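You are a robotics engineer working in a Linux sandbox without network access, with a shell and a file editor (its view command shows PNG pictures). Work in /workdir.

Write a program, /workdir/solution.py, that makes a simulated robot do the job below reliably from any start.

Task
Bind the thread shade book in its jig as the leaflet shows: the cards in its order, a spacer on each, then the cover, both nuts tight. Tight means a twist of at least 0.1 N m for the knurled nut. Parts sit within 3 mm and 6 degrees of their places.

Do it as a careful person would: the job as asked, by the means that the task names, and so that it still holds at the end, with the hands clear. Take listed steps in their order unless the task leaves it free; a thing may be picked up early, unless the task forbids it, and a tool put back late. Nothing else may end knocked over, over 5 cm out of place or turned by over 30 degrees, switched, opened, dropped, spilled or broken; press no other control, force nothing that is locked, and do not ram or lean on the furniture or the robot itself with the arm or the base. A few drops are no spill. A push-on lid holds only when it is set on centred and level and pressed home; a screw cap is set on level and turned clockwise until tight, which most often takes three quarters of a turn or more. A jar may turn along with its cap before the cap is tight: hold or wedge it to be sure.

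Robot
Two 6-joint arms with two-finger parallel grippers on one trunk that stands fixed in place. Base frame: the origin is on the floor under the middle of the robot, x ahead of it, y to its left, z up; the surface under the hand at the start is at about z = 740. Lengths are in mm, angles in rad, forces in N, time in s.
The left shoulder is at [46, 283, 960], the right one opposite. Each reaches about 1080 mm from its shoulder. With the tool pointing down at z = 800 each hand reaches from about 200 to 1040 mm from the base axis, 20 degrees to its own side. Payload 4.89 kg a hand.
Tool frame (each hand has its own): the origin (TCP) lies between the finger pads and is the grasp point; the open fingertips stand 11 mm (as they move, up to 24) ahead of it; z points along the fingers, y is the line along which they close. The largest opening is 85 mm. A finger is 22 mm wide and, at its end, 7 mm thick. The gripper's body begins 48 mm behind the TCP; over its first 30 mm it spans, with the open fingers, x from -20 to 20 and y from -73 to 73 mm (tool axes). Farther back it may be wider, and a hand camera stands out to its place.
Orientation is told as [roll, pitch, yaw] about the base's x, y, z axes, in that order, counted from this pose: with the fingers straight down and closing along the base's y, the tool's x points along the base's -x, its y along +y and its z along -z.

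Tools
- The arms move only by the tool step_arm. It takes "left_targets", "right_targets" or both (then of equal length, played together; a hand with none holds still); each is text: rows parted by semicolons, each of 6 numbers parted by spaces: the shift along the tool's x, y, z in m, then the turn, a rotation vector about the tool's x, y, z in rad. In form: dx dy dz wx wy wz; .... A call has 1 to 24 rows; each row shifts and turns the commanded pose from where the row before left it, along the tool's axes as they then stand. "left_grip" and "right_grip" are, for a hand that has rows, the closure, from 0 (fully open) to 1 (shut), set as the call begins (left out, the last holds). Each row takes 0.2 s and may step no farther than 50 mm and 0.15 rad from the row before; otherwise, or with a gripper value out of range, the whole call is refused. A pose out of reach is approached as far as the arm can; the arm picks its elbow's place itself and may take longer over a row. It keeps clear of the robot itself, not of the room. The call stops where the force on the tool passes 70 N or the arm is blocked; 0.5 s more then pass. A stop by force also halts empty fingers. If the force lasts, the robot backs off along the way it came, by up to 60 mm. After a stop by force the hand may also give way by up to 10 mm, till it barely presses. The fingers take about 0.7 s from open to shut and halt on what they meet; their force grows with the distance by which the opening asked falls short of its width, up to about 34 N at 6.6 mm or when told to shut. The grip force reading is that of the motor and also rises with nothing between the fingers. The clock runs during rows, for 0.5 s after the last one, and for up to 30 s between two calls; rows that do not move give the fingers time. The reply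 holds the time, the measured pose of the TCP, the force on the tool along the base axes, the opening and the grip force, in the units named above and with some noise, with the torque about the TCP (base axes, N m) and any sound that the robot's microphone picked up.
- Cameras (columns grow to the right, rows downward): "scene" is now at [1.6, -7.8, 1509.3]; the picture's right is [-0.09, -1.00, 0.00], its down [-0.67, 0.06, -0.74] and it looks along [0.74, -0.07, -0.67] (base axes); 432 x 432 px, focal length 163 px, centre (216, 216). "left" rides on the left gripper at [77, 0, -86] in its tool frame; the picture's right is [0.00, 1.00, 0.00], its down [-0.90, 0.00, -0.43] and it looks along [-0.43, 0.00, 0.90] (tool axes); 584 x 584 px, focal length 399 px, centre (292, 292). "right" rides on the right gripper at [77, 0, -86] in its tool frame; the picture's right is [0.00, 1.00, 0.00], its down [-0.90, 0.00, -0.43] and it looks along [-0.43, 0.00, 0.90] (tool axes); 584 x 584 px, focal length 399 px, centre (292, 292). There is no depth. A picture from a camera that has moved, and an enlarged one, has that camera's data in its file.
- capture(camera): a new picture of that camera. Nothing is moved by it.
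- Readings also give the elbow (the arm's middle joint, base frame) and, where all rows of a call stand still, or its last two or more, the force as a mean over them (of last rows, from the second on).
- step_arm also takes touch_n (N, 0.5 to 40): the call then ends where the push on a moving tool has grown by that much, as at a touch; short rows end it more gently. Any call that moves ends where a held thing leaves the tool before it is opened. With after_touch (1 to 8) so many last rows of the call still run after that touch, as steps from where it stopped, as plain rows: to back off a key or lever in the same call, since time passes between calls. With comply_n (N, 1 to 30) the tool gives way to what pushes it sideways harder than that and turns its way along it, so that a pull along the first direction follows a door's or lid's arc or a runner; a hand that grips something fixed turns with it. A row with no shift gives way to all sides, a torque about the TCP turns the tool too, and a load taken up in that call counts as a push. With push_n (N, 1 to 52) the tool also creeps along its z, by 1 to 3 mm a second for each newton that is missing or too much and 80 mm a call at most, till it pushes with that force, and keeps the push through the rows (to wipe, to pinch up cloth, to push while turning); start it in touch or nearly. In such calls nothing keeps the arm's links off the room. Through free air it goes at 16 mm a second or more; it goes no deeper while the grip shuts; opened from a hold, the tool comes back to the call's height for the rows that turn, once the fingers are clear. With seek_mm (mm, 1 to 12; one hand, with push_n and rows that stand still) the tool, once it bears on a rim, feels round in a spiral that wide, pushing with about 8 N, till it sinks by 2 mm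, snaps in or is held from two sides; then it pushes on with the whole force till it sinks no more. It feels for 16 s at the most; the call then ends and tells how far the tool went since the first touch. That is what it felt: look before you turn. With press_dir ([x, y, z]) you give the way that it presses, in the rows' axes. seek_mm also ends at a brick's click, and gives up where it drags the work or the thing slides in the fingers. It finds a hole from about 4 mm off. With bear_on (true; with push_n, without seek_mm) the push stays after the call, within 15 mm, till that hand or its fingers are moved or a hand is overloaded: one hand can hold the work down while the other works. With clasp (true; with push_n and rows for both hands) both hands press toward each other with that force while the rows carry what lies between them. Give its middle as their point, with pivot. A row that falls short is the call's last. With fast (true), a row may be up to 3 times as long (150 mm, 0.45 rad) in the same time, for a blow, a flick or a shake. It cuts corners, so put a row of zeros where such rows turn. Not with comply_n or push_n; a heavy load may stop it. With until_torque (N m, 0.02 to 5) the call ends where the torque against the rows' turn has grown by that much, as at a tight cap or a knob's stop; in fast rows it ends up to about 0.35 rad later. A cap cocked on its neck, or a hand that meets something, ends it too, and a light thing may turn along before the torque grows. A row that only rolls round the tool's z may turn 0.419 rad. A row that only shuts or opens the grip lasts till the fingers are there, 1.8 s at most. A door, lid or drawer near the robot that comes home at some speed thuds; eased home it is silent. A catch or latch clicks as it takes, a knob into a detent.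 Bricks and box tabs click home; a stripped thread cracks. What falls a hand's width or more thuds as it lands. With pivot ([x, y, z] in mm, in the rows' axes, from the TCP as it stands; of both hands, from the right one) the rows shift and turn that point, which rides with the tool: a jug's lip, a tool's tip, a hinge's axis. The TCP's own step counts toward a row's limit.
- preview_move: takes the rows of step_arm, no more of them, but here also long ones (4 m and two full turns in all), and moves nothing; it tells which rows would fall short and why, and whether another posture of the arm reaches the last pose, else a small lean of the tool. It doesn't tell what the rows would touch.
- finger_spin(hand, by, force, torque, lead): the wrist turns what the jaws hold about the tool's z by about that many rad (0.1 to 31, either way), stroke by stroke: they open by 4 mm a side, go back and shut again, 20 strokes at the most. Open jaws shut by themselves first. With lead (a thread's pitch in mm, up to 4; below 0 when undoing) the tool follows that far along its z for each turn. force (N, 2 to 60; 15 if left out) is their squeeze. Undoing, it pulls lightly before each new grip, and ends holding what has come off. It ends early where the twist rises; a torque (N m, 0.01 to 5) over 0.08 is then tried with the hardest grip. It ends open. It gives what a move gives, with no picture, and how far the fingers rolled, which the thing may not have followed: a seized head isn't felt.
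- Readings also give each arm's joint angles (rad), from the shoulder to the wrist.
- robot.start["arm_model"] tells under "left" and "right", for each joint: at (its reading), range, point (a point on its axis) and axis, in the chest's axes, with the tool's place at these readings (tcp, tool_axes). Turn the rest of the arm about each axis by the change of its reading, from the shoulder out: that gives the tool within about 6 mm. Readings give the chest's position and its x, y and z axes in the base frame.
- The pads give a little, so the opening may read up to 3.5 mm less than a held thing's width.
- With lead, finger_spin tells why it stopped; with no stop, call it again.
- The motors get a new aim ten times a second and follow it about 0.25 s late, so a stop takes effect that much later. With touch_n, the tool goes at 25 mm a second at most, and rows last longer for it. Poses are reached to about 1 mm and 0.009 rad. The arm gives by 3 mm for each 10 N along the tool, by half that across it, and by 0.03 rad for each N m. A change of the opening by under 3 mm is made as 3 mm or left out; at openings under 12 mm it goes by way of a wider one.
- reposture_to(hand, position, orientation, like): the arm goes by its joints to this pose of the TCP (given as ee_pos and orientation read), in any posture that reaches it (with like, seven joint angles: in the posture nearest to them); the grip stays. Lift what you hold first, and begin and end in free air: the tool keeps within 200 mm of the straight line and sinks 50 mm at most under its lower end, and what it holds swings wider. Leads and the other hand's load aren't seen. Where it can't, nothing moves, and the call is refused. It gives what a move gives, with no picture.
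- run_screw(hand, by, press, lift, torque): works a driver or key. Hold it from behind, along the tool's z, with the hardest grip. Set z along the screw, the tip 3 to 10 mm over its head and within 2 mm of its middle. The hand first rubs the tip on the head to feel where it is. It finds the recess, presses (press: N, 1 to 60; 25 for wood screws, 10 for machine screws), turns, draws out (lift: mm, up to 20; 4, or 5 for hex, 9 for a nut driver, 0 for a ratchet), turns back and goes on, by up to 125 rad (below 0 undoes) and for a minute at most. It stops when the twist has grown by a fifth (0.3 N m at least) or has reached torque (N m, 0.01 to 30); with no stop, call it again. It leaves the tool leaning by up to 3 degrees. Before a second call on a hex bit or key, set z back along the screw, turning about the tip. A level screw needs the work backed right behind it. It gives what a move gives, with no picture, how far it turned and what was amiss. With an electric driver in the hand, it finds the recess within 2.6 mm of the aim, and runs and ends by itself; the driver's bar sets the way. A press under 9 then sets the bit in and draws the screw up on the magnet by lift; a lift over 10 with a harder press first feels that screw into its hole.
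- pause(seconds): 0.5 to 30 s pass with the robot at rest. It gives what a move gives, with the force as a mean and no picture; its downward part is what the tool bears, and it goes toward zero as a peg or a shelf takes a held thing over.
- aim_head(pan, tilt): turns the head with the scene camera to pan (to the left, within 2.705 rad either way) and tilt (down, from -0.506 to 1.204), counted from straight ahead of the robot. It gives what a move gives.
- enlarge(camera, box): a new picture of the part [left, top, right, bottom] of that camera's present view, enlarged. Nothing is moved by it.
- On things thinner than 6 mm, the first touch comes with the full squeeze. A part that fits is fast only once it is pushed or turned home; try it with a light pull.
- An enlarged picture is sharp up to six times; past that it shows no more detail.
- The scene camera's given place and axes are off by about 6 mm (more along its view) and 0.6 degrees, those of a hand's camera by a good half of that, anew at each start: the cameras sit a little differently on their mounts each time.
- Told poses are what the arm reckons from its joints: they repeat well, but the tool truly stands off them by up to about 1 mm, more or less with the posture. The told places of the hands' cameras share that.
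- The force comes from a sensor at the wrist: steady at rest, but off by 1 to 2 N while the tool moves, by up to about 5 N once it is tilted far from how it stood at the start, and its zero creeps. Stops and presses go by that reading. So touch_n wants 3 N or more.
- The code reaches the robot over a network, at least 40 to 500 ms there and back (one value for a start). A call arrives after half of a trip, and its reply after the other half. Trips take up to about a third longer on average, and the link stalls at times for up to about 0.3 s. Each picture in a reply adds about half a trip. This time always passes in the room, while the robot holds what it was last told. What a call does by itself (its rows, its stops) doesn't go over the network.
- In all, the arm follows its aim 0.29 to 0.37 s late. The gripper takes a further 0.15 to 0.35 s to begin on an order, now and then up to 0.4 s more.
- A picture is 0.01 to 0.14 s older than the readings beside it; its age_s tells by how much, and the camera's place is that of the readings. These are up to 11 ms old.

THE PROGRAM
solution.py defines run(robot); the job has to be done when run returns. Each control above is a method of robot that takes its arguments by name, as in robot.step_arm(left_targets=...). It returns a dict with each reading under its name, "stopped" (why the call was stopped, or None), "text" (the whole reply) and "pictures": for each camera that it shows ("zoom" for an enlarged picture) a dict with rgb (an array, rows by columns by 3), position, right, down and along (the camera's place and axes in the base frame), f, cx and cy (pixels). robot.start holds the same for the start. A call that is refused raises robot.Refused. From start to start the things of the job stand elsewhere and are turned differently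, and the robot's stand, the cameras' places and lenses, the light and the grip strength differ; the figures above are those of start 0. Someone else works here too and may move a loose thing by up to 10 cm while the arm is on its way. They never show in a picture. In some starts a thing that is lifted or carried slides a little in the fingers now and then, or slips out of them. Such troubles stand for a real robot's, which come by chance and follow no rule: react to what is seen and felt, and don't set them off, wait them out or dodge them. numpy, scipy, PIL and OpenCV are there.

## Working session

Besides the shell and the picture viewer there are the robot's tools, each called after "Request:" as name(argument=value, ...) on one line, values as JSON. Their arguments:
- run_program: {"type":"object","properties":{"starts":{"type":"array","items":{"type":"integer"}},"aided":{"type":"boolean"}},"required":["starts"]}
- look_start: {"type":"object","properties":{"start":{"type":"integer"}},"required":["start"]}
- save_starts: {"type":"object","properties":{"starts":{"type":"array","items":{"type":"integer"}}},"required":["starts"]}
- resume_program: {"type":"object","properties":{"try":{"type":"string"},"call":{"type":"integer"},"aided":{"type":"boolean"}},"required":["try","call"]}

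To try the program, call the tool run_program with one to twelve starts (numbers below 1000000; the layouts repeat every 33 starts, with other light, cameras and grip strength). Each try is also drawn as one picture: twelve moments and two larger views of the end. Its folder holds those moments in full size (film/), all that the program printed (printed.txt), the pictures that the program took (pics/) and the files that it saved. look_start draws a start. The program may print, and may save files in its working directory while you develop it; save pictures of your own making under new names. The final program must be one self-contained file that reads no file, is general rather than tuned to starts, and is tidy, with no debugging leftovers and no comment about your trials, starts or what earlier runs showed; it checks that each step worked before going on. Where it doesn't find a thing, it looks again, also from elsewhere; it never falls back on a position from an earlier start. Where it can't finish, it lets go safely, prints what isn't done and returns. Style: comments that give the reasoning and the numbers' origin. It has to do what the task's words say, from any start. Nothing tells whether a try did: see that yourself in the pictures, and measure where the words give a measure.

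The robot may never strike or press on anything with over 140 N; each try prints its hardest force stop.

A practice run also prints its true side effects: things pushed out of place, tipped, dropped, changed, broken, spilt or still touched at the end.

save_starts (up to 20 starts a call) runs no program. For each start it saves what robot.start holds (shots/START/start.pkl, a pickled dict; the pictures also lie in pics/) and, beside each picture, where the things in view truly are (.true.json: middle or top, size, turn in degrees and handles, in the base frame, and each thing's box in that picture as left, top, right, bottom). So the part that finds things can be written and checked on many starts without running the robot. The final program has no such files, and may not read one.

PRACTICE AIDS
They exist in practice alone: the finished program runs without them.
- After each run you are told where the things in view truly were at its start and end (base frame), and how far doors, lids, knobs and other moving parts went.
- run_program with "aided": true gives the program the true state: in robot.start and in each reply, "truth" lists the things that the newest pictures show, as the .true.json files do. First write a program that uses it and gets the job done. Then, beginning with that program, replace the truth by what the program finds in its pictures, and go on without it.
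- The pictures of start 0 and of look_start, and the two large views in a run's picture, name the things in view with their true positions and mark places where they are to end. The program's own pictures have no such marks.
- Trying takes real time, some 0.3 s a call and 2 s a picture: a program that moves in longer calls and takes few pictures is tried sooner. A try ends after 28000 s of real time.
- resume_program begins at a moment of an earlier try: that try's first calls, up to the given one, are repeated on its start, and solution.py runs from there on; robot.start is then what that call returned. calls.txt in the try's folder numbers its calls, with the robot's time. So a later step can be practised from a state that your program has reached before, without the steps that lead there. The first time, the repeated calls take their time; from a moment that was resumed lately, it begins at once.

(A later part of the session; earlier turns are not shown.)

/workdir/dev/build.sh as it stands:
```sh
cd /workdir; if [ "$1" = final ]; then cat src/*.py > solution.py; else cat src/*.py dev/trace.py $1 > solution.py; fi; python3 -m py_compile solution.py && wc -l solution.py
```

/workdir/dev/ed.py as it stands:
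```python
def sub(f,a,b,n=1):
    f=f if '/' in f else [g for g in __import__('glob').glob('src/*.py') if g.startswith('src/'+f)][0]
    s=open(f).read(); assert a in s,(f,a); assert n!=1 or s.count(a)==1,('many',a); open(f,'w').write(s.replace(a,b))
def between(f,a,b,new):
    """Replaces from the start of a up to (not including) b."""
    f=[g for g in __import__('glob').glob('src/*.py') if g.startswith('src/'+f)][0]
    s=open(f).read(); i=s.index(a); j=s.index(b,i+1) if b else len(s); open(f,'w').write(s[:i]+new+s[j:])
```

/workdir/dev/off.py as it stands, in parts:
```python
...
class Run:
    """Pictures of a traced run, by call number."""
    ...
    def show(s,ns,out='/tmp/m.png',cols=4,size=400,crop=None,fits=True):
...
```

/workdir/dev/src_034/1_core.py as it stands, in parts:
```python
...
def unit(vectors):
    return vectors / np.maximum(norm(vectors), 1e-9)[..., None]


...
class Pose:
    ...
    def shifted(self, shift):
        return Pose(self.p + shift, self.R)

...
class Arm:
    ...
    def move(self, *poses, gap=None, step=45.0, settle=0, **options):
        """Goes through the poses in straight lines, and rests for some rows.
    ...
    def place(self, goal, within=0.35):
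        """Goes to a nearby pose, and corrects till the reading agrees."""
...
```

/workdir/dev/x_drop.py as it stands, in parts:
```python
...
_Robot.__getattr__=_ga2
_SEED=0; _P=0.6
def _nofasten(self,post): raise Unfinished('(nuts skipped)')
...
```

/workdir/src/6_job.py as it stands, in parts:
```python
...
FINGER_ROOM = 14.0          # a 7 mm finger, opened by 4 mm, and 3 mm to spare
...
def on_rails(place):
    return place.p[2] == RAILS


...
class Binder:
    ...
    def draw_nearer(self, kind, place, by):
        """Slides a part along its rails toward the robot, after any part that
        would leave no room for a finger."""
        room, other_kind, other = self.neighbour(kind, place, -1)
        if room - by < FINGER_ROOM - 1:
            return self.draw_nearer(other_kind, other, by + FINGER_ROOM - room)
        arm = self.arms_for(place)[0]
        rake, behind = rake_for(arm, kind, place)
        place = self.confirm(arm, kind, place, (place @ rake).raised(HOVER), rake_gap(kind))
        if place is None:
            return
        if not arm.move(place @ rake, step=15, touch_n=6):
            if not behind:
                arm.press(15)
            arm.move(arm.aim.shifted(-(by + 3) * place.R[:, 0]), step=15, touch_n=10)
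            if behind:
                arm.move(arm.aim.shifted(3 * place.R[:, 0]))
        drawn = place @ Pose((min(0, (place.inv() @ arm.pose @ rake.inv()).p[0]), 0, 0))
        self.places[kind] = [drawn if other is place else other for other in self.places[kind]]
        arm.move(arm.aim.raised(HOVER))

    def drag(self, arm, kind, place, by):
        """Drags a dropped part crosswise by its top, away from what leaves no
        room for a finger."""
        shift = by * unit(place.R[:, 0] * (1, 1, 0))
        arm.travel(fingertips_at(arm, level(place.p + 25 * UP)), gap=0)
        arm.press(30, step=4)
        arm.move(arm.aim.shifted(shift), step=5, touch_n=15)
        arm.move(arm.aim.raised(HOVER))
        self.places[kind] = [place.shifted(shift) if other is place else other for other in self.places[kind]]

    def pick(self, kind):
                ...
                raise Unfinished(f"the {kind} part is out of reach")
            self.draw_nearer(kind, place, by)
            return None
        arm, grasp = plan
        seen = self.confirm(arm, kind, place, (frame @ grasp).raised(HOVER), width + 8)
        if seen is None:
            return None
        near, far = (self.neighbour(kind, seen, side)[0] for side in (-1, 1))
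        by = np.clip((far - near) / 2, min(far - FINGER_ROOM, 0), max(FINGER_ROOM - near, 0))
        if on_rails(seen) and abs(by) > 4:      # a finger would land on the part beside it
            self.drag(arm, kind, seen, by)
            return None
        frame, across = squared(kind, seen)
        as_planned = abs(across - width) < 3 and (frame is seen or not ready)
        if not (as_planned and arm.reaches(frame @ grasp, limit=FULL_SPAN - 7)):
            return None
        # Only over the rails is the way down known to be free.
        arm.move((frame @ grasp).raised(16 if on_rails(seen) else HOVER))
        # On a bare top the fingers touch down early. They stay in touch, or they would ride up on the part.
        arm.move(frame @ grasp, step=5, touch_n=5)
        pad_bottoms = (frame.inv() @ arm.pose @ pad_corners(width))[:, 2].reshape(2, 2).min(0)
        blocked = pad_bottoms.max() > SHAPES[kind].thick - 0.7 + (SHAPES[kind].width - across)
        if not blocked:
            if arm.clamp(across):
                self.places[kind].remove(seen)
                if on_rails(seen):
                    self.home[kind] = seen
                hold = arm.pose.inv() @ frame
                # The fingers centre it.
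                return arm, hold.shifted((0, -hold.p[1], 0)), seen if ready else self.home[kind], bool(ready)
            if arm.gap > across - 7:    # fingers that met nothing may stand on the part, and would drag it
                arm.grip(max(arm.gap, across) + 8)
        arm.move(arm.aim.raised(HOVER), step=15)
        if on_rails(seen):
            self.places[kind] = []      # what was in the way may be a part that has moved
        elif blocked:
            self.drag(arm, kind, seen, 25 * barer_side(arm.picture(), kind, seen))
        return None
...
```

Request:
run_program(starts=[2021,2038,2027,2028,2013,2014,2015,2016,2024,2034,2036,2045])

```text
start 2021: the program ran to its end; ended at 1412 s after 503 calls; force stops 0; side effects: none; picture: runs/035_start2021/film.png
truly, at the start (base frame, mm): red shade card middle [822.0, -73.0, 761.0], turned -99.0 degrees; spine spacer middle [751.0, -294.0, 760.0], turned -89.0 degrees; yellow shade card middle [1011.0, 309.0, 761.0], turned -95.0 degrees; spine spacer middle [801.0, -293.0, 760.0], turned -89.0 degrees; green shade card middle [728.0, -58.0, 761.0], turned -99.0 degrees; spine spacer middle [851.0, -292.0, 760.0], turned -89.0 degrees; blue shade card middle [821.0, 324.0, 761.0], turned -95.0 degrees; spine spacer middle [901.0, -291.0, 760.0], turned -89.0 degrees; purple shade card middle [916.0, -87.0, 761.0], turned -99.0 degrees; spine spacer middle [951.0, -290.0, 760.0], turned -89.0 degrees; stitched cover middle [916.0, 317.0, 761.0], turned -95.0 degrees; knurled nut middle [861.0, 507.0, 746.0], turned 171.0 degrees; spacer rest middle [851.0, -292.0, 749.0], turned -89.0 degrees; right card rest middle [822.0, -73.0, 749.0], turned -99.0 degrees; left card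 rest middle [916.0, 317.0, 749.0], turned -95.0 degrees; back board middle [861.0, 130.0, 770.0], turned -90.0 degrees
truly, at the end (base frame, mm): red shade card middle [862.0, 129.0, 755.0], turned -90.0 degrees; yellow shade card middle [861.0, 129.0, 760.0], turned -90.0 degrees; purple shade card middle [861.0, 129.0, 775.0], turned -90.0 degrees; stitched cover middle [861.0, 130.0, 779.0], turned -90.0 degrees; knurled nut middle [882.0, 79.0, 788.0], turned 69.0 degrees; knurled nut middle [882.0, 179.0, 788.0], turned 108.0 degrees; spacer rest middle [851.0, -292.0, 749.0], turned -89.0 degrees; left card rest middle [916.0, 317.0, 749.0], turned -95.0 degrees

start 2038: the program ran to its end; ended at 1215 s after 486 calls; force stops 0; side effects: none; picture: runs/035_start2038/film.png
truly, at the start (base frame, mm): red shade card middle [860.0, -67.0, 761.0], turned -92.0 degrees; spine spacer middle [714.0, -322.0, 760.0], turned -79.0 degrees; yellow shade card middle [957.0, 314.0, 761.0], turned -101.0 degrees; spine spacer middle [763.0, -313.0, 760.0], turned -79.0 degrees; green shade card middle [765.0, -64.0, 761.0], turned -92.0 degrees; spine spacer middle [812.0, -304.0, 760.0], turned -79.0 degrees; blue shade card middle [771.0, 352.0, 761.0], turned -101.0 degrees; spine spacer middle [861.0, -295.0, 760.0], turned -79.0 degrees; purple shade card middle [955.0, -70.0, 761.0], turned -92.0 degrees; spine spacer middle [911.0, -286.0, 760.0], turned -79.0 degrees; stitched cover middle [864.0, 333.0, 761.0], turned -101.0 degrees; knurled nut middle [765.0, 140.0, 746.0], turned 100.0 degrees; spacer rest middle [812.0, -304.0, 749.0], turned -79.0 degrees; right card rest middle [860.0, -67.0, 749.0], turned -92.0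 degrees
truly, at the end (base frame, mm): yellow shade card middle [861.0, 130.0, 760.0], turned -90.0 degrees; purple shade card middle [862.0, 129.0, 775.0], turned -90.0 degrees; spine spacer middle [882.0, 129.0, 776.0], turned -90.0 degrees; stitched cover middle [861.0, 129.0, 779.0], turned -90.0 degrees; knurled nut middle [882.0, 79.0, 788.0], turned -16.0 degrees; knurled nut middle [882.0, 179.0, 788.0], turned 144.0 degrees; spacer rest middle [812.0, -304.0, 749.0], turned -79.0 degrees; left card rest middle [864.0, 333.0, 749.0], turned -101.0 degrees

start 2027: the program ran to its end; ended at 1145 s after 492 calls; force stops 0; side effects: none; picture: runs/035_start2027/film.png
truly, at the start (base frame, mm): red shade card middle [909.0, -184.0, 761.0], turned -86.0 degrees; spine spacer middle [692.0, -387.0, 760.0], turned -90.0 degrees; yellow shade card middle [998.0, 258.0, 761.0], turned -96.0 degrees; spine spacer middle [742.0, -387.0, 760.0], turned -90.0 degrees; green shade card middle [814.0, -190.0, 761.0], turned -86.0 degrees; spine spacer middle [792.0, -387.0, 760.0], turned -90.0 degrees; blue shade card middle [809.0, 279.0, 761.0], turned -96.0 degrees; spine spacer middle [842.0, -387.0, 760.0], turned -90.0 degrees; purple shade card middle [1004.0, -178.0, 761.0], turned -86.0 degrees; spine spacer middle [892.0, -387.0, 760.0], turned -90.0 degrees; stitched cover middle [903.0, 269.0, 761.0], turned -96.0 degrees; knurled nut middle [940.0, 150.0, 746.0], turned -153.0 degrees
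truly, at the end (base frame, mm): red shade card middle [861.0, 29.0, 755.0], turned -90.0 degrees; yellow shade card middle [862.0, 30.0, 760.0], turned -89.0 degrees; purple shade card middle [862.0, 30.0, 775.0], turned -90.0 degrees; stitched cover middle [861.0, 29.0, 779.0], turned -90.0 degrees; knurled nut middle [882.0, 80.0, 788.0], turned 132.0 degrees; knurled nut middle [882.0, -20.0, 788.0], turned 135.0 degrees; spacer rest middle [792.0, -388.0, 749.0], turned -90.0 degrees; left card rest middle [903.0, 269.0, 749.0], turned -96.0 degrees

start 2028: the program ran to its end; ended at 1476 s after 639 calls; force stops 0; side effects: none; picture: runs/035_start2028/film.png
truly, at the start (base frame, mm): red shade card middle [777.0, -217.0, 761.0], turned -86.0 degrees; spine spacer middle [662.0, -479.0, 760.0], turned -66.0 degrees; yellow shade card middle [900.0, 155.0, 761.0], turned -89.0 degrees; spine spacer middle [708.0, -459.0, 760.0], turned -66.0 degrees; green shade card middle [682.0, -223.0, 761.0], turned -86.0 degrees; spine spacer middle [754.0, -439.0, 760.0], turned -66.0 degrees; blue shade card middle [710.0, 152.0, 761.0], turned -89.0 degrees; spine spacer middle [800.0, -419.0, 760.0], turned -66.0 degrees; purple shade card middle [871.0, -211.0, 761.0], turned -86.0 degrees; spine spacer middle [845.0, -399.0, 760.0], turned -66.0 degrees; stitched cover middle [805.0, 154.0, 761.0], turned -89.0 degrees; knurled nut middle [1032.0, 156.0, 746.0], turned 60.0 degrees; knurled nut middle [706.0, 333.0, 746.0], turned 68.0 degrees; left card rest middle [805.0, 154.0, 749.0], turned -89.0 degrees; spacer rest middle [754.0, -439.0, 749.0], turned -66.0 degrees; back board middle [811.0, -20.0, 770.0], turned -90.0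 degrees
truly, at the end (base frame, mm): yellow shade card middle [812.0, -20.0, 760.0], turned -90.0 degrees; purple shade card middle [811.0, -21.0, 775.0], turned -90.0 degrees; stitched cover middle [811.0, -19.0, 779.0], turned -90.0 degrees; knurled nut middle [831.0, 30.0, 788.0], turned -8.0 degrees; knurled nut middle [832.0, -70.0, 788.0], turned -13.0 degrees; spacer rest middle [754.0, -439.0, 749.0], turned -66.0 degrees; right card rest middle [777.0, -217.0, 749.0], turned -86.0 degrees

start 2013: the program ran to its end; ended at 1056 s after 495 calls; force stops 0; side effects: none; picture: runs/035_start2013/film.png
truly, at the start (base frame, mm): red shade card middle [811.0, -89.0, 761.0], turned -87.0 degrees; spine spacer middle [788.0, -362.0, 760.0], turned -76.0 degrees; yellow shade card middle [987.0, 310.0, 761.0], turned -80.0 degrees; spine spacer middle [836.0, -349.0, 760.0], turned -76.0 degrees; green shade card middle [716.0, -94.0, 761.0], turned -87.0 degrees; spine spacer middle [885.0, -337.0, 760.0], turned -76.0 degrees; blue shade card middle [800.0, 278.0, 761.0], turned -80.0 degrees; spine spacer middle [933.0, -324.0, 760.0], turned -76.0 degrees; purple shade card middle [906.0, -84.0, 761.0], turned -87.0 degrees; spine spacer middle [982.0, -312.0, 760.0], turned -76.0 degrees; stitched cover middle [893.0, 294.0, 761.0], turned -80.0 degrees; knurled nut middle [959.0, 461.0, 746.0], turned -82.0 degrees; knurled nut middle [901.0, 171.0, 746.0], turned -98.0 degrees; right card rest middle [811.0, -89.0, 749.0], turned -87.0 degrees; back board middle [811.0, 80.0, 770.0], turned -90.0 degrees; spacer rest middle [885.0, -337.0, 749.0], turned -76.0 degrees
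truly, at the end (base frame, mm): yellow shade card middle [812.0, 80.0, 760.0], turned -90.0 degrees; purple shade card middle [812.0, 80.0, 775.0], turned -90.0 degrees; stitched cover middle [812.0, 79.0, 779.0], turned -90.0 degrees; knurled nut middle [832.0, 30.0, 788.0], turned -171.0 degrees; knurled nut middle [832.0, 130.0, 788.0], turned -156.0 degrees; spacer rest middle [885.0, -337.0, 749.0], turned -76.0 degrees; left card rest middle [893.0, 294.0, 749.0], turned -80.0 degrees

start 2014: the program ran to its end; ended at 1074 s after 459 calls; force stops 0; side effects: none; picture: runs/035_start2014/film.png
truly, at the start (base frame, mm): red shade card middle [946.0, -183.0, 761.0], turned -84.0 degrees; spine spacer middle [726.0, -429.0, 760.0], turned -79.0 degrees; yellow shade card middle [938.0, 318.0, 761.0], turned -74.0 degrees; spine spacer middle [775.0, -420.0, 760.0], turned -79.0 degrees; green shade card middle [852.0, -193.0, 761.0], turned -84.0 degrees; spine spacer middle [824.0, -411.0, 760.0], turned -79.0 degrees; blue shade card middle [755.0, 266.0, 761.0], turned -74.0 degrees; spine spacer middle [874.0, -401.0, 760.0], turned -79.0 degrees; purple shade card middle [1041.0, -173.0, 761.0], turned -84.0 degrees; spine spacer middle [923.0, -392.0, 760.0], turned -79.0 degrees; stitched cover middle [847.0, 292.0, 761.0], turned -74.0 degrees; knurled nut middle [664.0, 288.0, 746.0], turned 26.0 degrees; knurled nut middle [771.0, 11.0, 746.0], turned -40.0 degrees; spacer rest middle [824.0, -411.0, 749.0], turned -79.0 degrees; back board middle [861.0, 30.0, 770.0], turned -90.0 degrees; left card rest middle [847.0, 292.0, 749.0], turned -74.0 degrees
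truly, at the end (base frame, mm): red shade card middle [862.0, 31.0, 755.0], turned -91.0 degrees; yellow shade card middle [860.0, 31.0, 760.0], turned -90.0 degrees; purple shade card middle [861.0, 30.0, 775.0], turned -91.0 degrees; stitched cover middle [861.0, 31.0, 780.0], turned -90.0 degrees; knurled nut middle [881.0, -20.0, 788.0], turned 157.0 degrees; knurled nut middle [882.0, 80.0, 788.0], turned 22.0 degrees; spacer rest middle [824.0, -411.0, 749.0], turned -79.0 degrees; left card rest middle [847.0, 292.0, 749.0], turned -74.0 degrees

start 2015: the program ran to its end; ended at 1161 s after 491 calls; force stops 0; side effects: none; picture: runs/035_start2015/film.png
truly, at the start (base frame, mm): red shade card middle [869.0, -112.0, 761.0], turned -102.0 degrees; spine spacer middle [718.0, -340.0, 760.0], turned -81.0 degrees; yellow shade card middle [982.0, 321.0, 761.0], turned -76.0 degrees; spine spacer middle [767.0, -331.0, 760.0], turned -81.0 degrees; green shade card middle [776.0, -92.0, 761.0], turned -102.0 degrees; spine spacer middle [816.0, -323.0, 760.0], turned -81.0 degrees; blue shade card middle [797.0, 275.0, 761.0], turned -76.0 degrees; spine spacer middle [866.0, -315.0, 760.0], turned -81.0 degrees; purple shade card middle [962.0, -131.0, 761.0], turned -102.0 degrees; spine spacer middle [915.0, -307.0, 760.0], turned -81.0 degrees; stitched cover middle [890.0, 298.0, 761.0], turned -76.0 degrees; left card rest middle [890.0, 298.0, 749.0], turned -76.0 degrees; back board middle [861.0, 80.0, 770.0], turned -90.0 degrees
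truly, at the end (base frame, mm): red shade card middle [861.0, 79.0, 755.0], turned -90.0 degrees; spine spacer middle [881.0, 79.0, 756.0], turned -90.0 degrees; yellow shade card middle [860.0, 79.0, 760.0], turned -90.0 degrees; spine spacer middle [881.0, 79.0, 761.0], turned -90.0 degrees; green shade card middle [860.0, 79.0, 765.0], turned -90.0 degrees; blue shade card middle [860.0, 79.0, 770.0], turned -90.0 degrees; spine spacer middle [881.0, 79.0, 771.0], turned -90.0 degrees; purple shade card middle [860.0, 79.0, 775.0], turned -90.0 degrees; spine spacer middle [881.0, 79.0, 776.0], turned -90.0 degrees; stitched cover middle [861.0, 80.0, 779.0], turned -90.0 degrees; knurled nut middle [881.0, 129.0, 788.0], turned -112.0 degrees; knurled nut middle [881.0, 29.0, 788.0], turned 97.0 degrees; spacer rest middle [816.0, -323.0, 749.0], turned -81.0 degrees; left card rest middle [890.0, 298.0, 749.0], turned -76.0 degrees

start 2016: the program ran to its end; ended at 1099 s after 490 calls; force stops 0; side effects: none; picture: runs/035_start2016/film.png
truly, at the start (base frame, mm): red shade card middle [866.0, -52.0, 761.0], turned -85.0 degrees; spine spacer middle [844.0, -265.0, 760.0], turned -90.0 degrees; yellow shade card middle [859.0, 331.0, 761.0], turned -94.0 degrees; spine spacer middle [894.0, -265.0, 760.0], turned -90.0 degrees; green shade card middle [771.0, -60.0, 761.0], turned -85.0 degrees; spine spacer middle [944.0, -264.0, 760.0], turned -90.0 degrees; blue shade card middle [669.0, 345.0, 761.0], turned -94.0 degrees; spine spacer middle [994.0, -264.0, 760.0], turned -90.0 degrees; purple shade card middle [960.0, -44.0, 761.0], turned -85.0 degrees; spine spacer middle [1044.0, -264.0, 760.0], turned -90.0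 degrees; stitched cover middle [764.0, 338.0, 761.0], turned -94.0 degrees; knurled nut middle [942.0, 333.0, 746.0], turned -65.0 degrees; knurled nut middle [808.0, 574.0, 746.0], turned 16.0 degrees; left card rest middle [764.0, 338.0, 749.0], turned -94.0 degrees
truly, at the end (base frame, mm): red shade card middle [812.0, 130.0, 755.0], turned -90.0 degrees; purple shade card middle [812.0, 129.0, 775.0], turned -90.0 degrees; stitched cover middle [812.0, 130.0, 779.0], turned -90.0 degrees; knurled nut middle [832.0, 179.0, 788.0], turned -137.0 degrees; knurled nut middle [832.0, 79.0, 788.0], turned -17.0 degrees; left card rest middle [764.0, 338.0, 749.0], turned -94.0 degrees

start 2024: the program ran to its end; ended at 1122 s after 441 calls; force stops 0; side effects: none; picture: runs/035_start2024/film.png
truly, at the start (base frame, mm): red shade card middle [901.0, -37.0, 761.0], turned -93.0 degrees; spine spacer middle [803.0, -259.0, 760.0], turned -86.0 degrees; yellow shade card middle [965.0, 374.0, 761.0], turned -85.0 degrees; spine spacer middle [853.0, -256.0, 760.0], turned -86.0 degrees; green shade card middle [806.0, -33.0, 761.0], turned -93.0 degrees; spine spacer middle [903.0, -253.0, 760.0], turned -86.0 degrees; blue shade card middle [776.0, 357.0, 761.0], turned -85.0 degrees; spine spacer middle [953.0, -250.0, 760.0], turned -86.0 degrees; purple shade card middle [996.0, -42.0, 761.0], turned -93.0 degrees; spine spacer middle [1003.0, -246.0, 760.0], turned -86.0 degrees; stitched cover middle [870.0, 365.0, 761.0], turned -85.0 degrees; knurled nut middle [805.0, 524.0, 746.0], turned 116.0 degrees; back board middle [811.0, 180.0, 770.0], turned -90.0 degrees
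truly, at the end (base frame, mm): red shade card middle [812.0, 179.0, 755.0], turned -90.0 degrees; yellow shade card middle [812.0, 180.0, 760.0], turned -90.0 degrees; green shade card middle [812.0, 179.0, 765.0], turned -90.0 degrees; blue shade card middle [812.0, 179.0, 770.0], turned -90.0 degrees; purple shade card middle [812.0, 180.0, 775.0], turned -90.0 degrees; stitched cover middle [812.0, 179.0, 779.0], turned -90.0 degrees; knurled nut middle [832.0, 130.0, 788.0], turned 159.0 degrees; knurled nut middle [832.0, 230.0, 788.0], turned 40.0 degrees; left card rest middle [870.0, 365.0, 749.0], turned -85.0 degrees

start 2034: the program ran to its end; ended at 1192 s after 490 calls; force stops 0; side effects: none; picture: runs/035_start2034/film.png
truly, at the start (base frame, mm): red shade card middle [836.0, -86.0, 761.0], turned -93.0 degrees; spine spacer middle [728.0, -371.0, 760.0], turned -79.0 degrees; yellow shade card middle [944.0, 288.0, 761.0], turned -85.0 degrees; spine spacer middle [777.0, -361.0, 760.0], turned -79.0 degrees; green shade card middle [741.0, -82.0, 761.0], turned -93.0 degrees; spine spacer middle [826.0, -351.0, 760.0], turned -79.0 degrees; blue shade card middle [755.0, 270.0, 761.0], turned -85.0 degrees; spine spacer middle [875.0, -341.0, 760.0], turned -79.0 degrees; purple shade card middle [931.0, -91.0, 761.0], turned -93.0 degrees; spine spacer middle [924.0, -331.0, 760.0], turned -79.0 degrees; stitched cover middle [850.0, 279.0, 761.0], turned -85.0 degrees; knurled nut middle [1088.0, 296.0, 746.0], turned 52.0 degrees; right card rest middle [836.0, -86.0, 749.0], turned -93.0 degrees; spacer rest middle [826.0, -351.0, 749.0], turned -79.0 degrees
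truly, at the end (base frame, mm): red shade card middle [861.0, 79.0, 755.0], turned -89.0 degrees; yellow shade card middle [861.0, 80.0, 760.0], turned -89.0 degrees; purple shade card middle [861.0, 79.0, 775.0], turned -90.0 degrees; spine spacer middle [881.0, 80.0, 776.0], turned -90.0 degrees; stitched cover middle [861.0, 80.0, 779.0], turned -90.0 degrees; knurled nut middle [882.0, 30.0, 788.0], turned 17.0 degrees; knurled nut middle [881.0, 130.0, 788.0], turned 43.0 degrees; spacer rest middle [826.0, -351.0, 749.0], turned -79.0 degrees; left card rest middle [850.0, 279.0, 749.0], turned -85.0 degrees

start 2036: the program ran to its end; ended at 1217 s after 496 calls; force stops 0; side effects: none; picture: runs/035_start2036/film.png
truly, at the start (base frame, mm): red shade card middle [889.0, -27.0, 761.0], turned -82.0 degrees; spine spacer middle [710.0, -293.0, 760.0], turned -69.0 degrees; yellow shade card middle [902.0, 366.0, 761.0], turned -94.0 degrees; spine spacer middle [757.0, -276.0, 760.0], turned -69.0 degrees; green shade card middle [795.0, -39.0, 761.0], turned -82.0 degrees; spine spacer middle [803.0, -258.0, 760.0], turned -69.0 degrees; blue shade card middle [713.0, 379.0, 761.0], turned -94.0 degrees; spine spacer middle [850.0, -240.0, 760.0], turned -69.0 degrees; purple shade card middle [984.0, -14.0, 761.0], turned -82.0 degrees; spine spacer middle [897.0, -223.0, 760.0], turned -69.0 degrees; stitched cover middle [807.0, 372.0, 761.0], turned -94.0 degrees; knurled nut middle [894.0, 201.0, 746.0], turned -78.0 degrees; back board middle [811.0, 180.0, 770.0], turned -90.0 degrees; left card rest middle [807.0, 372.0, 749.0], turned -94.0 degrees; spacer rest middle [803.0, -258.0, 749.0], turned -69.0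 degrees
truly, at the end (base frame, mm): red shade card middle [812.0, 180.0, 755.0], turned -90.0 degrees; yellow shade card middle [812.0, 181.0, 760.0], turned -90.0 degrees; purple shade card middle [812.0, 180.0, 775.0], turned -90.0 degrees; stitched cover middle [812.0, 180.0, 779.0], turned -90.0 degrees; knurled nut middle [832.0, 130.0, 788.0], turned 157.0 degrees; knurled nut middle [832.0, 230.0, 788.0], turned -166.0 degrees; left card rest middle [807.0, 372.0, 749.0], turned -94.0 degrees; spacer rest middle [803.0, -258.0, 749.0], turned -69.0 degrees

start 2045: the program ran to its end; ended at 1286 s after 523 calls; force stops 0; side effects: none; picture: runs/035_start2045/film.png
truly, at the start (base frame, mm): red shade card middle [845.0, -109.0, 761.0], turned -81.0 degrees; spine spacer middle [817.0, -323.0, 760.0], turned -95.0 degrees; yellow shade card middle [957.0, 295.0, 761.0], turned -103.0 degrees; spine spacer middle [866.0, -328.0, 760.0], turned -95.0 degrees; green shade card middle [751.0, -123.0, 761.0], turned -81.0 degrees; spine spacer middle [916.0, -333.0, 760.0], turned -95.0 degrees; blue shade card middle [772.0, 338.0, 761.0], turned -103.0 degrees; spine spacer middle [966.0, -337.0, 760.0], turned -95.0 degrees; purple shade card middle [939.0, -94.0, 761.0], turned -81.0 degrees; spine spacer middle [1016.0, -342.0, 760.0], turned -95.0 degrees; stitched cover middle [864.0, 317.0, 761.0], turned -103.0 degrees; knurled nut middle [680.0, 368.0, 746.0], turned -163.0 degrees; knurled nut middle [799.0, 110.0, 746.0], turned 149.0 degrees; left card rest middle [864.0, 317.0, 749.0], turned -103.0 degrees; back board middle [861.0, 80.0, 770.0], turned -90.0 degrees; right card rest middle [845.0, -109.0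, 749.0], turned -81.0 degrees
truly, at the end (base frame, mm): yellow shade card middle [861.0, 80.0, 760.0], turned -90.0 degrees; purple shade card middle [862.0, 79.0, 775.0], turned -90.0 degrees; stitched cover middle [862.0, 80.0, 779.0], turned -90.0 degrees; knurled nut middle [882.0, 30.0, 788.0], turned 150.0 degrees; knurled nut middle [882.0, 130.0, 788.0], turned -159.0 degrees; left card rest middle [864.0, 317.0, 749.0], turned -103.0 degrees; spacer rest middle [916.0, -333.0, 749.0], turned -95.0 degrees
```

```bash
cd /workdir; cat runs/035_*/printed.txt; for d in runs/035_*; do echo "== $d"; grep -E 'SHORT|False|< confirm None|> survey|> put_back|held thing|> drag |INJECT' $d/trace.txt | grep -v "INJECT flip" | cut -c1-110 | head -14; grep -c "> turn_nut" $d/trace.txt; done
```

```text
== runs/035_start2013
[37 67] > survey
[63 134]   INJECT crowded red <845.2,-76.6,759.0 y0.052 t0.000>
[65 135] > drag R red <845.5,-76.4,759.0 y0.051 t0.000> -12.69
[72 144] > drag R red <840.5,-76.7,759.0 y0.049 t0.000> -7.74
[79 153] > drag R red <837.4,-76.6,759.0 y0.049 t0.000> -4.60
[111 197]   INJECT crowded spacer <815.1,-358.3,759.0 y0.250 t0.000>
[113 199] > drag R spacer <814.8,-358.4,759.0 y0.249 t0.000> -8.71
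[166 279]   INJECT crowded spacer <862.9,-346.4,759.0 y0.252 t0.000>
[168 280] > drag R spacer <862.7,-345.7,759.0 y0.252 t0.000> -8.95
[175 290] > drag R spacer <858.1,-346.9,759.0 y0.252 t0.000> -4.12
2
== runs/035_start2014
[37 68] > survey
[85 165]   INJECT crowded spacer <756.0,-423.8,759.0 y0.183 t0.000>
[87 167] > drag R spacer <756.4,-423.4,759.0 y0.181 t0.000> -12.19
[94 177] > drag R spacer <749.2,-424.6,759.0 y0.180 t0.000> -4.94
[149 264]   INJECT crowded spacer <805.7,-417.7,759.0 y0.183 t0.000>
[151 266] > drag R spacer <806.3,-417.8,759.0 y0.180 t0.000> -13.00
4
== runs/035_start2015
[37 70] > survey
[105 199]   INJECT crowded yellow <946.7,322.6,759.0 y0.240 t0.000>
[107 201] > drag L yellow <946.8,323.1,759.0 y0.246 t0.000> 11.82
[114 211] > drag L yellow <951.0,324.3,759.0 y0.246 t0.000> 7.40
[121 220] > drag L yellow <954.0,324.8,759.0 y0.247 t0.000> 4.39
[157 272]   INJECT crowded spacer <793.5,-327.0,759.0 y0.157 t0.000>
[159 273] > drag R spacer <792.6,-327.0,759.0 y0.154 t0.000> -7.30
[232 382]   INJECT crowded blue <830.3,275.9,759.0 y0.239 t0.000>
[234 383] > drag L blue <830.4,275.5,759.0 y0.232 t0.000> -7.76
4
== runs/035_start2016
[37 67] > survey
[104 195]   INJECT crowded yellow <821.8,321.3,759.0 y-0.085 t0.000>
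[106 197] > drag L yellow <821.9,321.1,759.0 y-0.096 t0.000> 13.01
[113 206] > drag L yellow <829.6,320.8,759.0 y-0.099 t0.000> 5.30
[151 261]   INJECT crowded spacer <920.3,-262.9,759.0 y-0.012 t0.000>
[153 262] > drag R spacer <919.6,-263.3,759.0 y-0.023 t0.000> -8.84
4
== runs/035_start2021
[37 85] > survey
[63 162]   INJECT crowded red <853.1,-76.3,759.0 y-0.159 t0.000>
[65 164] > drag R red <853.1,-76.8,759.0 y-0.173 t0.000> -8.17
[72 177] > drag R red <849.5,-75.8,759.0 y-0.174 t0.000> -4.41
[206 442]    step_arm r (856.70,-241.10,822.10) F (0.20,0.10,-0.40) gap 9.20 STOP stopped in row 5 (right hand
[206 442] < thread False
[206 442] > put_back R spacer <8.6,0.0,30.4 y-1.572 t2.445> <850.6,-292.9,759.0 y0.018 t0.000>
[206 442] < put_back False
[215 457] < seated False
[215 457] > survey
[284 617]   INJECT crowded spacer <929.4,-292.5,759.0 y0.017 t0.000>
[286 619] > drag R spacer <928.9,-292.7,759.0 y0.015 t0.000> -8.81
4
== runs/035_start2024
[37 76] > survey
[128 260]   INJECT crowded spacer <881.2,-252.3,759.0 y0.062 t0.000>
[130 262] > drag R spacer <881.0,-252.0,759.0 y0.059 t0.000> -10.93
[364 805] > survey
[402 895]    step_arm l (812.50,187.10,820.30) F (-0.60,1.10,0.80) gap 10.10 STOP stopped in row 6 (left hand)
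1
== runs/035_start2027
[37 69] > survey
[114 222]   INJECT crowded yellow <943.7,274.5,759.0 y-0.122 t0.000>
[116 223] > drag L yellow <942.8,274.6,759.0 y-0.129 t0.000> 9.06
[123 233] > drag L yellow <946.2,273.9,759.0 y-0.129 t0.000> 5.55
[158 282]   INJECT crowded spacer <764.6,-389.2,759.0 y-0.015 t0.000>
[160 284] > drag R spacer <763.8,-389.7,759.0 y-0.034 t0.000> -6.35
[213 365]   INJECT crowded spacer <820.2,-391.4,759.0 y-0.015 t0.000>
[215 366] > drag R spacer <819.4,-391.2,759.0 y-0.032 t0.000> -11.68
[386 764] > survey
4
== runs/035_start2028
[47 94] > survey
[73 161]   INJECT crowded red <743.0,-220.0,759.0 y0.075 t0.000>
[75 163] > drag R red <743.8,-220.1,759.0 y0.088 t0.000> 11.36
[82 172] > drag R red <748.8,-219.8,759.0 y0.087 t0.000> 6.33
[160 293]   INJECT crowded spacer <734.6,-448.5,759.0 y0.425 t0.000>
[162 294] > drag R spacer <734.7,-448.4,759.0 y0.436 t0.000> -8.45
[169 305] > drag R spacer <731.1,-450.4,759.0 y0.437 t0.000> -4.36
[271 458]   INJECT crowded spacer <825.5,-402.7,759.0 y0.426 t0.000>
[273 460] > drag R spacer <825.4,-402.7,759.0 y0.439 t0.000> -8.78
[283 474] > survey
[303 525] > drag R spacer <821.2,-404.9,759.0 y0.442 t0.000> -4.02
[314 542] > survey
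[338 595] > survey
[362 654] > survey
2
== runs/035_start2034
[37 74] > survey
[82 178]   INJECT crowded spacer <752.8,-365.1,759.0 y0.185 t0.000>
[84 179] > drag R spacer <752.0,-365.5,759.0 y0.178 t0.000> -8.39
[91 191] > drag R spacer <747.8,-366.5,759.0 y0.177 t0.000> -4.04
[127 249]   INJECT crowded yellow <908.2,291.3,759.0 y0.088 t0.000>
[129 251] > drag L yellow <907.8,291.3,759.0 y0.086 t0.000> 13.43
[136 261] > drag L yellow <913.8,292.0,759.0 y0.089 t0.000> 7.37
[213 375]   INJECT crowded spacer <856.1,-345.9,759.0 y0.185 t0.000>
[215 377] > drag R spacer <855.6,-346.1,759.0 y0.168 t0.000> -13.29
[222 388] > drag R spacer <848.4,-347.7,759.0 y0.170 t0.000> -5.94
[385 791] < pick_nut (L,<-11.3,0.0,28.3 y-0.003 t2.489>,False)
4
== runs/035_start2036
[37 77] > survey
[63 151]   INJECT crowded red <854.0,-27.2,759.0 y0.129 t0.000>
[65 152] > drag R red <854.7,-27.1,759.0 y0.120 t0.000> 11.96
[72 164] > drag R red <859.3,-26.5,759.0 y0.121 t0.000> 7.31
[191 364]   INJECT crowded spacer <831.7,-246.4,759.0 y0.355 t0.000>
[193 366] > drag R spacer <832.1,-246.3,759.0 y0.352 t0.000> -13.55
[200 379] > drag R spacer <827.1,-248.5,759.0 y0.354 t0.000> -8.06
[207 392] > drag R spacer <823.9,-250.0,759.0 y0.354 t0.000> -4.53
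[266 491]   INJECT crowded spacer <878.7,-230.6,759.0 y0.354 t0.000>
[268 492] > drag R spacer <878.2,-230.8,759.0 y0.353 t0.000> -11.85
[275 506] > drag R spacer <872.3,-233.2,759.0 y0.350 t0.000> -5.47
4
== runs/035_start2038
[37 76] > survey
[63 148]   INJECT crowded red <892.6,-55.3,759.0 y-0.035 t0.000>
[65 149] > drag R red <892.9,-56.6,759.0 y-0.049 t0.000> -10.46
[72 161] > drag R red <888.4,-55.9,759.0 y-0.051 t0.000> -5.95
[127 258]   INJECT crowded yellow <929.7,332.4,759.0 y-0.217 t0.000>
[129 259] > drag L yellow <928.9,332.5,759.0 y-0.235 t0.000> 10.48
[136 270] > drag L yellow <933.5,331.7,759.0 y-0.233 t0.000> 5.85
[258 471]   INJECT crowded spacer <891.5,-288.0,759.0 y0.182 t0.000>
[260 472] > drag R spacer <891.5,-288.3,759.0 y0.179 t0.000> -11.36
4
== runs/035_start2045
[37 73] > survey
[132 254]   INJECT crowded spacer <894.9,-331.5,759.0 y-0.098 t0.000>
[134 255] > drag R spacer <895.0,-331.4,759.0 y-0.096 t0.000> -8.92
[185 332]   INJECT crowded spacer <943.5,-331.0,759.0 y-0.085 t0.000>
[187 334] > drag R spacer <943.3,-332.1,759.0 y-0.084 t0.000> -6.94
[298 517]    step_arm r (913.80,-81.20,828.20) F (0.30,0.00,-0.40) gap 7.90 STOP stopped in row 13 (right hand
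[298 517] < thread False
[298 517] > put_back R spacer <8.2,0.0,31.5 y-1.570 t2.655> <977.4,-337.7,759.0 y-0.102 t0.000>
[298 517] < put_back False
[307 530] < seated False
[307 530] > survey
[403 848] > survey
4
```

```bash
cd /workdir; awk -F'[][ ]' '$2>=271 && $2<=392' runs/035_start2028/trace.txt | grep -v -E "measure|plan_nut|sight |neighbour" | sed 's/STOP stopped in row/ST/; s/: the force on the tool changed.*/ touch/' | cut -c1-210 | head -60
```

```text
[271 458]   INJECT crowded spacer <825.5,-402.7,759.0 y0.426 t0.000>
[271 458] > pick spacer
[271 458] > confirm R spacer <825.5,-402.7,759.0 y0.426 t0.000> <829.6,-411.8,837.1 y-1.145 t3.142> 25.00
[273 460] < confirm <825.4,-402.7,759.0 y0.439 t0.000>
[273 460] > drag R spacer <825.4,-402.7,759.0 y0.439 t0.000> -8.78
[274 462]    step_arm r (825.10,-402.40,808.80) F (-0.30,0.80,0.60) gap 0.00 
[275 464]    step_arm r (824.90,-402.30,786.40) F (-0.30,0.10,2.00) gap 0.00 ST 8 (right hand) touch
[277 467]    step_arm r (817.40,-406.00,786.20) F (0.60,0.60,2.80) gap 0.00 
[278 468] < drag None
[278 468] < pick None
[278 468] > pick spacer
[278 468] > confirm R spacer <817.5,-406.4,759.0 y0.439 t0.000> <821.7,-415.5,837.1 y-1.131 t3.142> 25.00
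[280 470] < confirm <820.9,-404.5,759.0 y0.442 t0.000>
[282 473]    step_arm r (825.40,-414.10,786.30) F (-0.60,0.00,2.10) gap 24.80 ST 4 (right hand) touch
[283 474] < pick None
[283 474] > pick spacer
[283 474] > survey
[299 514] < survey None {spacer:(<848.7,-400.1,759.0 y0.424 t0.000>,<821.3,-404.3,759.0 y0.441 t0.000>) cover:(<804.8,153.5,759.0 y0.002 t0.000>) red:() yellow:() green:() blue:() purple:(<870.6,-210.1,759.0 y0
[299 514] > confirm R spacer <821.3,-404.3,759.0 y0.441 t0.000> <825.6,-413.4,837.1 y-1.130 t3.142> 25.00
[303 525] < confirm <821.2,-404.9,759.0 y0.442 t0.000>
[303 525] > drag R spacer <821.2,-404.9,759.0 y0.442 t0.000> -4.02
[304 528]    step_arm r (821.50,-405.00,809.20) F (-0.10,0.80,0.50) gap 0.00 
[305 530]    step_arm r (821.60,-405.10,786.30) F (-0.20,0.70,1.90) gap 0.00 ST 8 (right hand) touch
[307 532]    step_arm r (817.80,-406.80,786.20) F (1.10,1.90,3.60) gap 0.00 
[308 533] < drag None
[308 533] < pick None
[308 533] > pick spacer
[308 533] > confirm R spacer <817.5,-406.6,759.0 y0.442 t0.000> <821.8,-415.7,837.1 y-1.129 t3.142> 25.00
[310 535] < confirm <818.8,-405.7,759.0 y0.440 t0.000>
[312 538]    step_arm r (823.30,-414.80,785.10) F (-0.90,0.70,1.20) gap 24.80 ST 4 (right hand) touch
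[314 542] < pick None
[314 542] > pick spacer
[314 542] > survey
[330 578] < survey None {spacer:(<822.1,-406.3,759.0 y0.443 t0.000>,<847.5,-397.3,759.0 y0.424 t0.000>) cover:(<804.4,152.5,759.0 y0.004 t0.000>) red:() yellow:() green:() blue:() purple:(<872.4,-210.8,759.0 y0
[330 578] > confirm R spacer <822.1,-406.3,759.0 y0.443 t0.000> <826.4,-415.4,837.1 y-1.128 t3.142> 25.00
[334 589] < confirm <818.8,-406.0,759.0 y0.443 t0.000>
[336 592]    step_arm r (823.60,-415.20,785.60) F (-0.60,0.10,1.70) gap 24.80 ST 4 (right hand) touch
[338 595] < pick None
[338 595] > pick spacer
[338 595] > survey
[354 638] < survey None {spacer:(<846.8,-400.5,759.0 y0.423 t0.000>,<819.5,-406.5,759.0 y0.441 t0.000>) cover:(<804.6,154.4,759.0 y0.004 t0.000>) red:() yellow:() green:() blue:() purple:(<870.7,-211.3,759.0 y0
[354 638] > confirm R spacer <819.5,-406.5,759.0 y0.441 t0.000> <823.7,-415.6,837.1 y-1.130 t3.142> 25.00
[358 649] < confirm <819.3,-405.9,759.0 y0.444 t0.000>
[360 652]    step_arm r (824.00,-415.20,785.80) F (-0.50,0.70,2.30) gap 25.20 ST 4 (right hand) touch
[362 654] < pick None
[362 654] > pick spacer
[362 654] > survey
[378 696] < survey None {spacer:(<822.0,-407.3,759.0 y0.444 t0.000>,<848.5,-400.3,759.0 y0.424 t0.000>) cover:(<804.9,153.5,759.0 y0.004 t0.000>) red:() yellow:() green:() blue:() purple:(<872.5,-212.4,759.0 y0
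[378 696] > confirm R spacer <822.0,-407.3,759.0 y0.444 t0.000> <826.3,-416.3,837.1 y-1.127 t3.142> 25.00
[382 707] < confirm <819.9,-406.3,759.0 y0.445 t0.000>
[384 710]    step_arm r (824.70,-415.50,785.80) F (-0.50,0.50,2.40) gap 25.20 ST 4 (right hand) touch
[386 713] < pick None
[386 713] > pick spacer
[386 713] > survey
```

```bash
cd /workdir; awk -F'[][ ]' '$2>=386 && $2<=440' runs/035_start2028/trace.txt | grep -v -E "measure|plan_nut|sight |neighbour" | sed 's/STOP stopped in row/ST/; s/: the force on the tool changed.*/ touch/' | cut -c1-210 | head -24; cat > /tmp/v.py <<'E'
exec(open('dev/off.py').read())
r=Run('035_start2028')
r.show([280,310,334,382],cols=2,size=520,fits=False)
E
python3 /tmp/v.py
```

```text
[386 713] < pick None
[386 713] > pick spacer
[386 713] > survey
[402 750] < survey None {spacer:(<823.2,-406.0,759.0 y0.446 t0.000>,<849.4,-399.7,759.0 y0.425 t0.000>) cover:(<804.1,152.7,759.0 y0.003 t0.000>) red:() yellow:() green:() blue:() purple:(<872.3,-210.9,759.0 y0
[402 750] > confirm R spacer <823.2,-406.0,759.0 y0.446 t0.000> <827.6,-415.1,837.1 y-1.125 t3.142> 25.00
[406 762] < confirm <820.1,-405.7,759.0 y0.447 t0.000>
[408 764]    step_arm r (825.00,-414.90,786.20) F (-0.90,0.30,1.70) gap 24.80 ST 4 (right hand) touch
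[410 768] < pick None
[410 768] > pick spacer
[410 768] > survey
[426 808] < survey None {spacer:(<821.6,-407.7,759.0 y0.446 t0.000>,<846.2,-399.6,759.0 y0.424 t0.000>) cover:(<804.7,154.3,759.0 y0.004 t0.000>) red:() yellow:() green:() blue:() purple:(<870.5,-211.2,759.0 y0
[426 808] > confirm R spacer <821.6,-407.7,759.0 y0.446 t0.000> <825.9,-416.8,837.1 y-1.125 t3.142> 25.00
[430 819] < confirm <820.7,-405.3,759.0 y0.449 t0.000>
[430 819] > drag R spacer <820.7,-405.3,759.0 y0.449 t0.000> -5.52
[431 821]    step_arm r (821.00,-405.20,808.30) F (-1.10,0.10,1.10) gap 0.00 
[432 824]    step_arm r (821.00,-405.30,786.40) F (-0.10,0.20,2.30) gap 0.00 ST 8 (right hand) touch
[434 826]    step_arm r (816.20,-407.80,786.10) F (1.00,1.30,3.40) gap 0.00 
[435 827] < drag None
[435 827] < pick None
[435 827] > pick spacer
[435 827] > confirm R spacer <815.7,-407.7,759.0 y0.449 t0.000> <820.1,-416.7,837.1 y-1.122 t3.142> 25.00
[437 829] < confirm <817.0,-407.2,759.0 y0.452 t0.000>
[439 832]    step_arm r (821.80,-416.40,780.40) F (0.60,0.30,1.40) gap 24.80 ST 4 (right hand) touch
[440 834] < pick (R,<10.4,0.0,21.5 y-1.574 t3.140>,<817.0,-407.2,759.0 y0.452 t0.000>,True)
```

View /tmp/m.png

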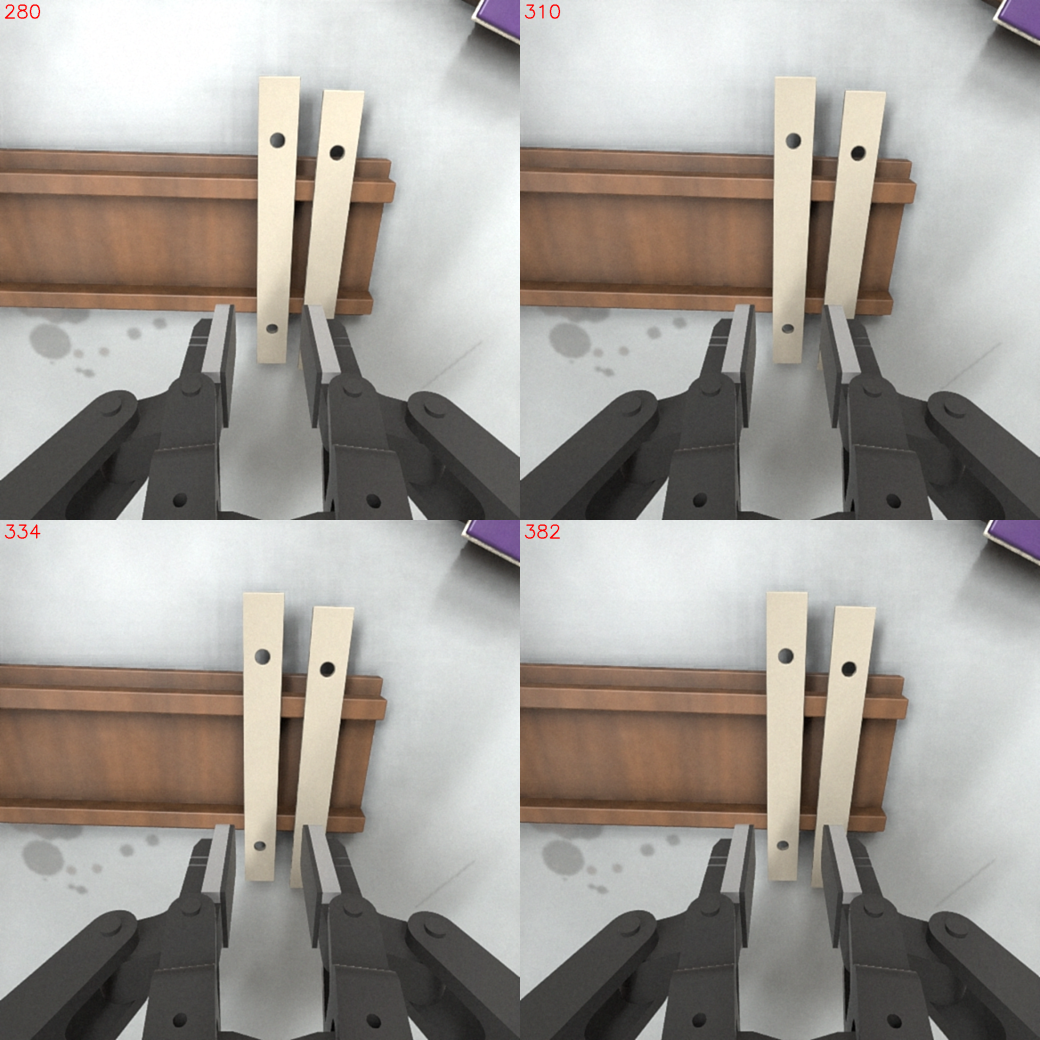

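```bash
cd /workdir; cat > /tmp/e.py <<'E'
exec(open('dev/ed.py').read())
sub('6','''        by = np.clip((far - near) / 2, min(far - FINGER_ROOM, 0), max(FINGER_ROOM - near, 0))
        if on_rails(seen) and abs(by) > 4:      # a finger would land on the part beside it
            self.drag(arm, kind, seen, by)
            return None
''','''        aside = np.clip((far - near) / 2, -FINGER_ROOM, FINGER_ROOM)    # toward the wider gap
        if on_rails(seen) and min(near, far) < FINGER_ROOM - 4 and abs(aside) > 3:
            self.drag(arm, kind, seen, aside)
            return None
''')
sub('6','''        if on_rails(seen):
            self.places[kind] = []      # what was in the way may be a part that has moved
''','''        if on_rails(seen):
            if min(near, far) < FINGER_ROOM + 4:    # the gaps are known only to about 4 mm
                self.drag(arm, kind, seen, aside)
            self.places[kind] = []      # what was in the way may also be a part that has moved
''')
sub('6','''        room for a finger."""
        shift = by * unit(place.R[:, 0] * (1, 1, 0))
''','''        room for a finger. The fingers give by about 3 mm before it follows."""
        across = unit(place.R[:, 0] * (1, 1, 0))
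''')
sub('6',"        arm.move(arm.aim.shifted(shift), step=5, touch_n=15)\n","        arm.move(arm.aim.shifted((by + 3 * np.sign(by)) * across), step=5, touch_n=15)\n")
sub('6',"[place.shifted(shift) if other is place","[place.shifted(by * across) if other is place")
E
python3 /tmp/e.py; awk -F'[][ ]' '$2>=385 && $2<=412' runs/035_start2024/trace.txt | grep -v -E "measure|plan_nut|sight |neighbour" | sed 's/STOP stopped in row/ST/; s/: the force on the tool changed.*/ touch/' | cut -c1-150 | head -24; awk 'length>120' src/*.py
```

```text
[388 860]    step_arm l (907.10,576.40,767.90) F (0.80,-0.20,0.10) gap 25.30 
[389 862] < pick_nut (L,<-0.2,0.0,28.1 y0.001 t3.137>,True)
[389 862] > rest_nut L <-0.2,0.0,28.1 y0.001 t3.137> right post
[391 870]    step_arm l (811.80,178.70,809.50) F (0.70,-0.10,1.30) gap 16.70 ST 10 (left hand) touch
[392 872] < rest_nut True
[397 882]   INJECT flip <811.1,180.2,782.8 y-0.001 t0.000> False
[397 882] > turn_nut (<811.1,180.2,782.8 y-0.000 t0.000>,<811.1,180.2,782.8 y0.170 t0.000>,<811.1,180.2,782.8 y0.340 t0.000>,<811.1,180.2,782.8 y0.510
[400 892]    step_arm l (814.30,195.80,805.10) F (0.30,0.50,1.80) gap 24.90 
[402 895]    step_arm l (812.50,187.10,820.30) F (-0.60,1.10,0.80) gap 10.10 ST 6 (left hand): the held thing left the tool; the commanded p
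[404 898] < turn_nut None
[404 898] > fasten right post
[404 898] > pick_nut right post
[412 916]    step_arm l (810.70,181.00,809.50) F (0.20,0.50,0.30) gap 26.00 
```

```bash
cd /workdir; sed -i 's/_SEED=0; _P=0.6/_SEED=5; _P=0.4/' dev/x_drop.py; sh dev/build.sh dev/x_drop.py; python3 -c "import ast;ast.parse(open('solution.py').read())"
```

```text
1727 solution.py
```

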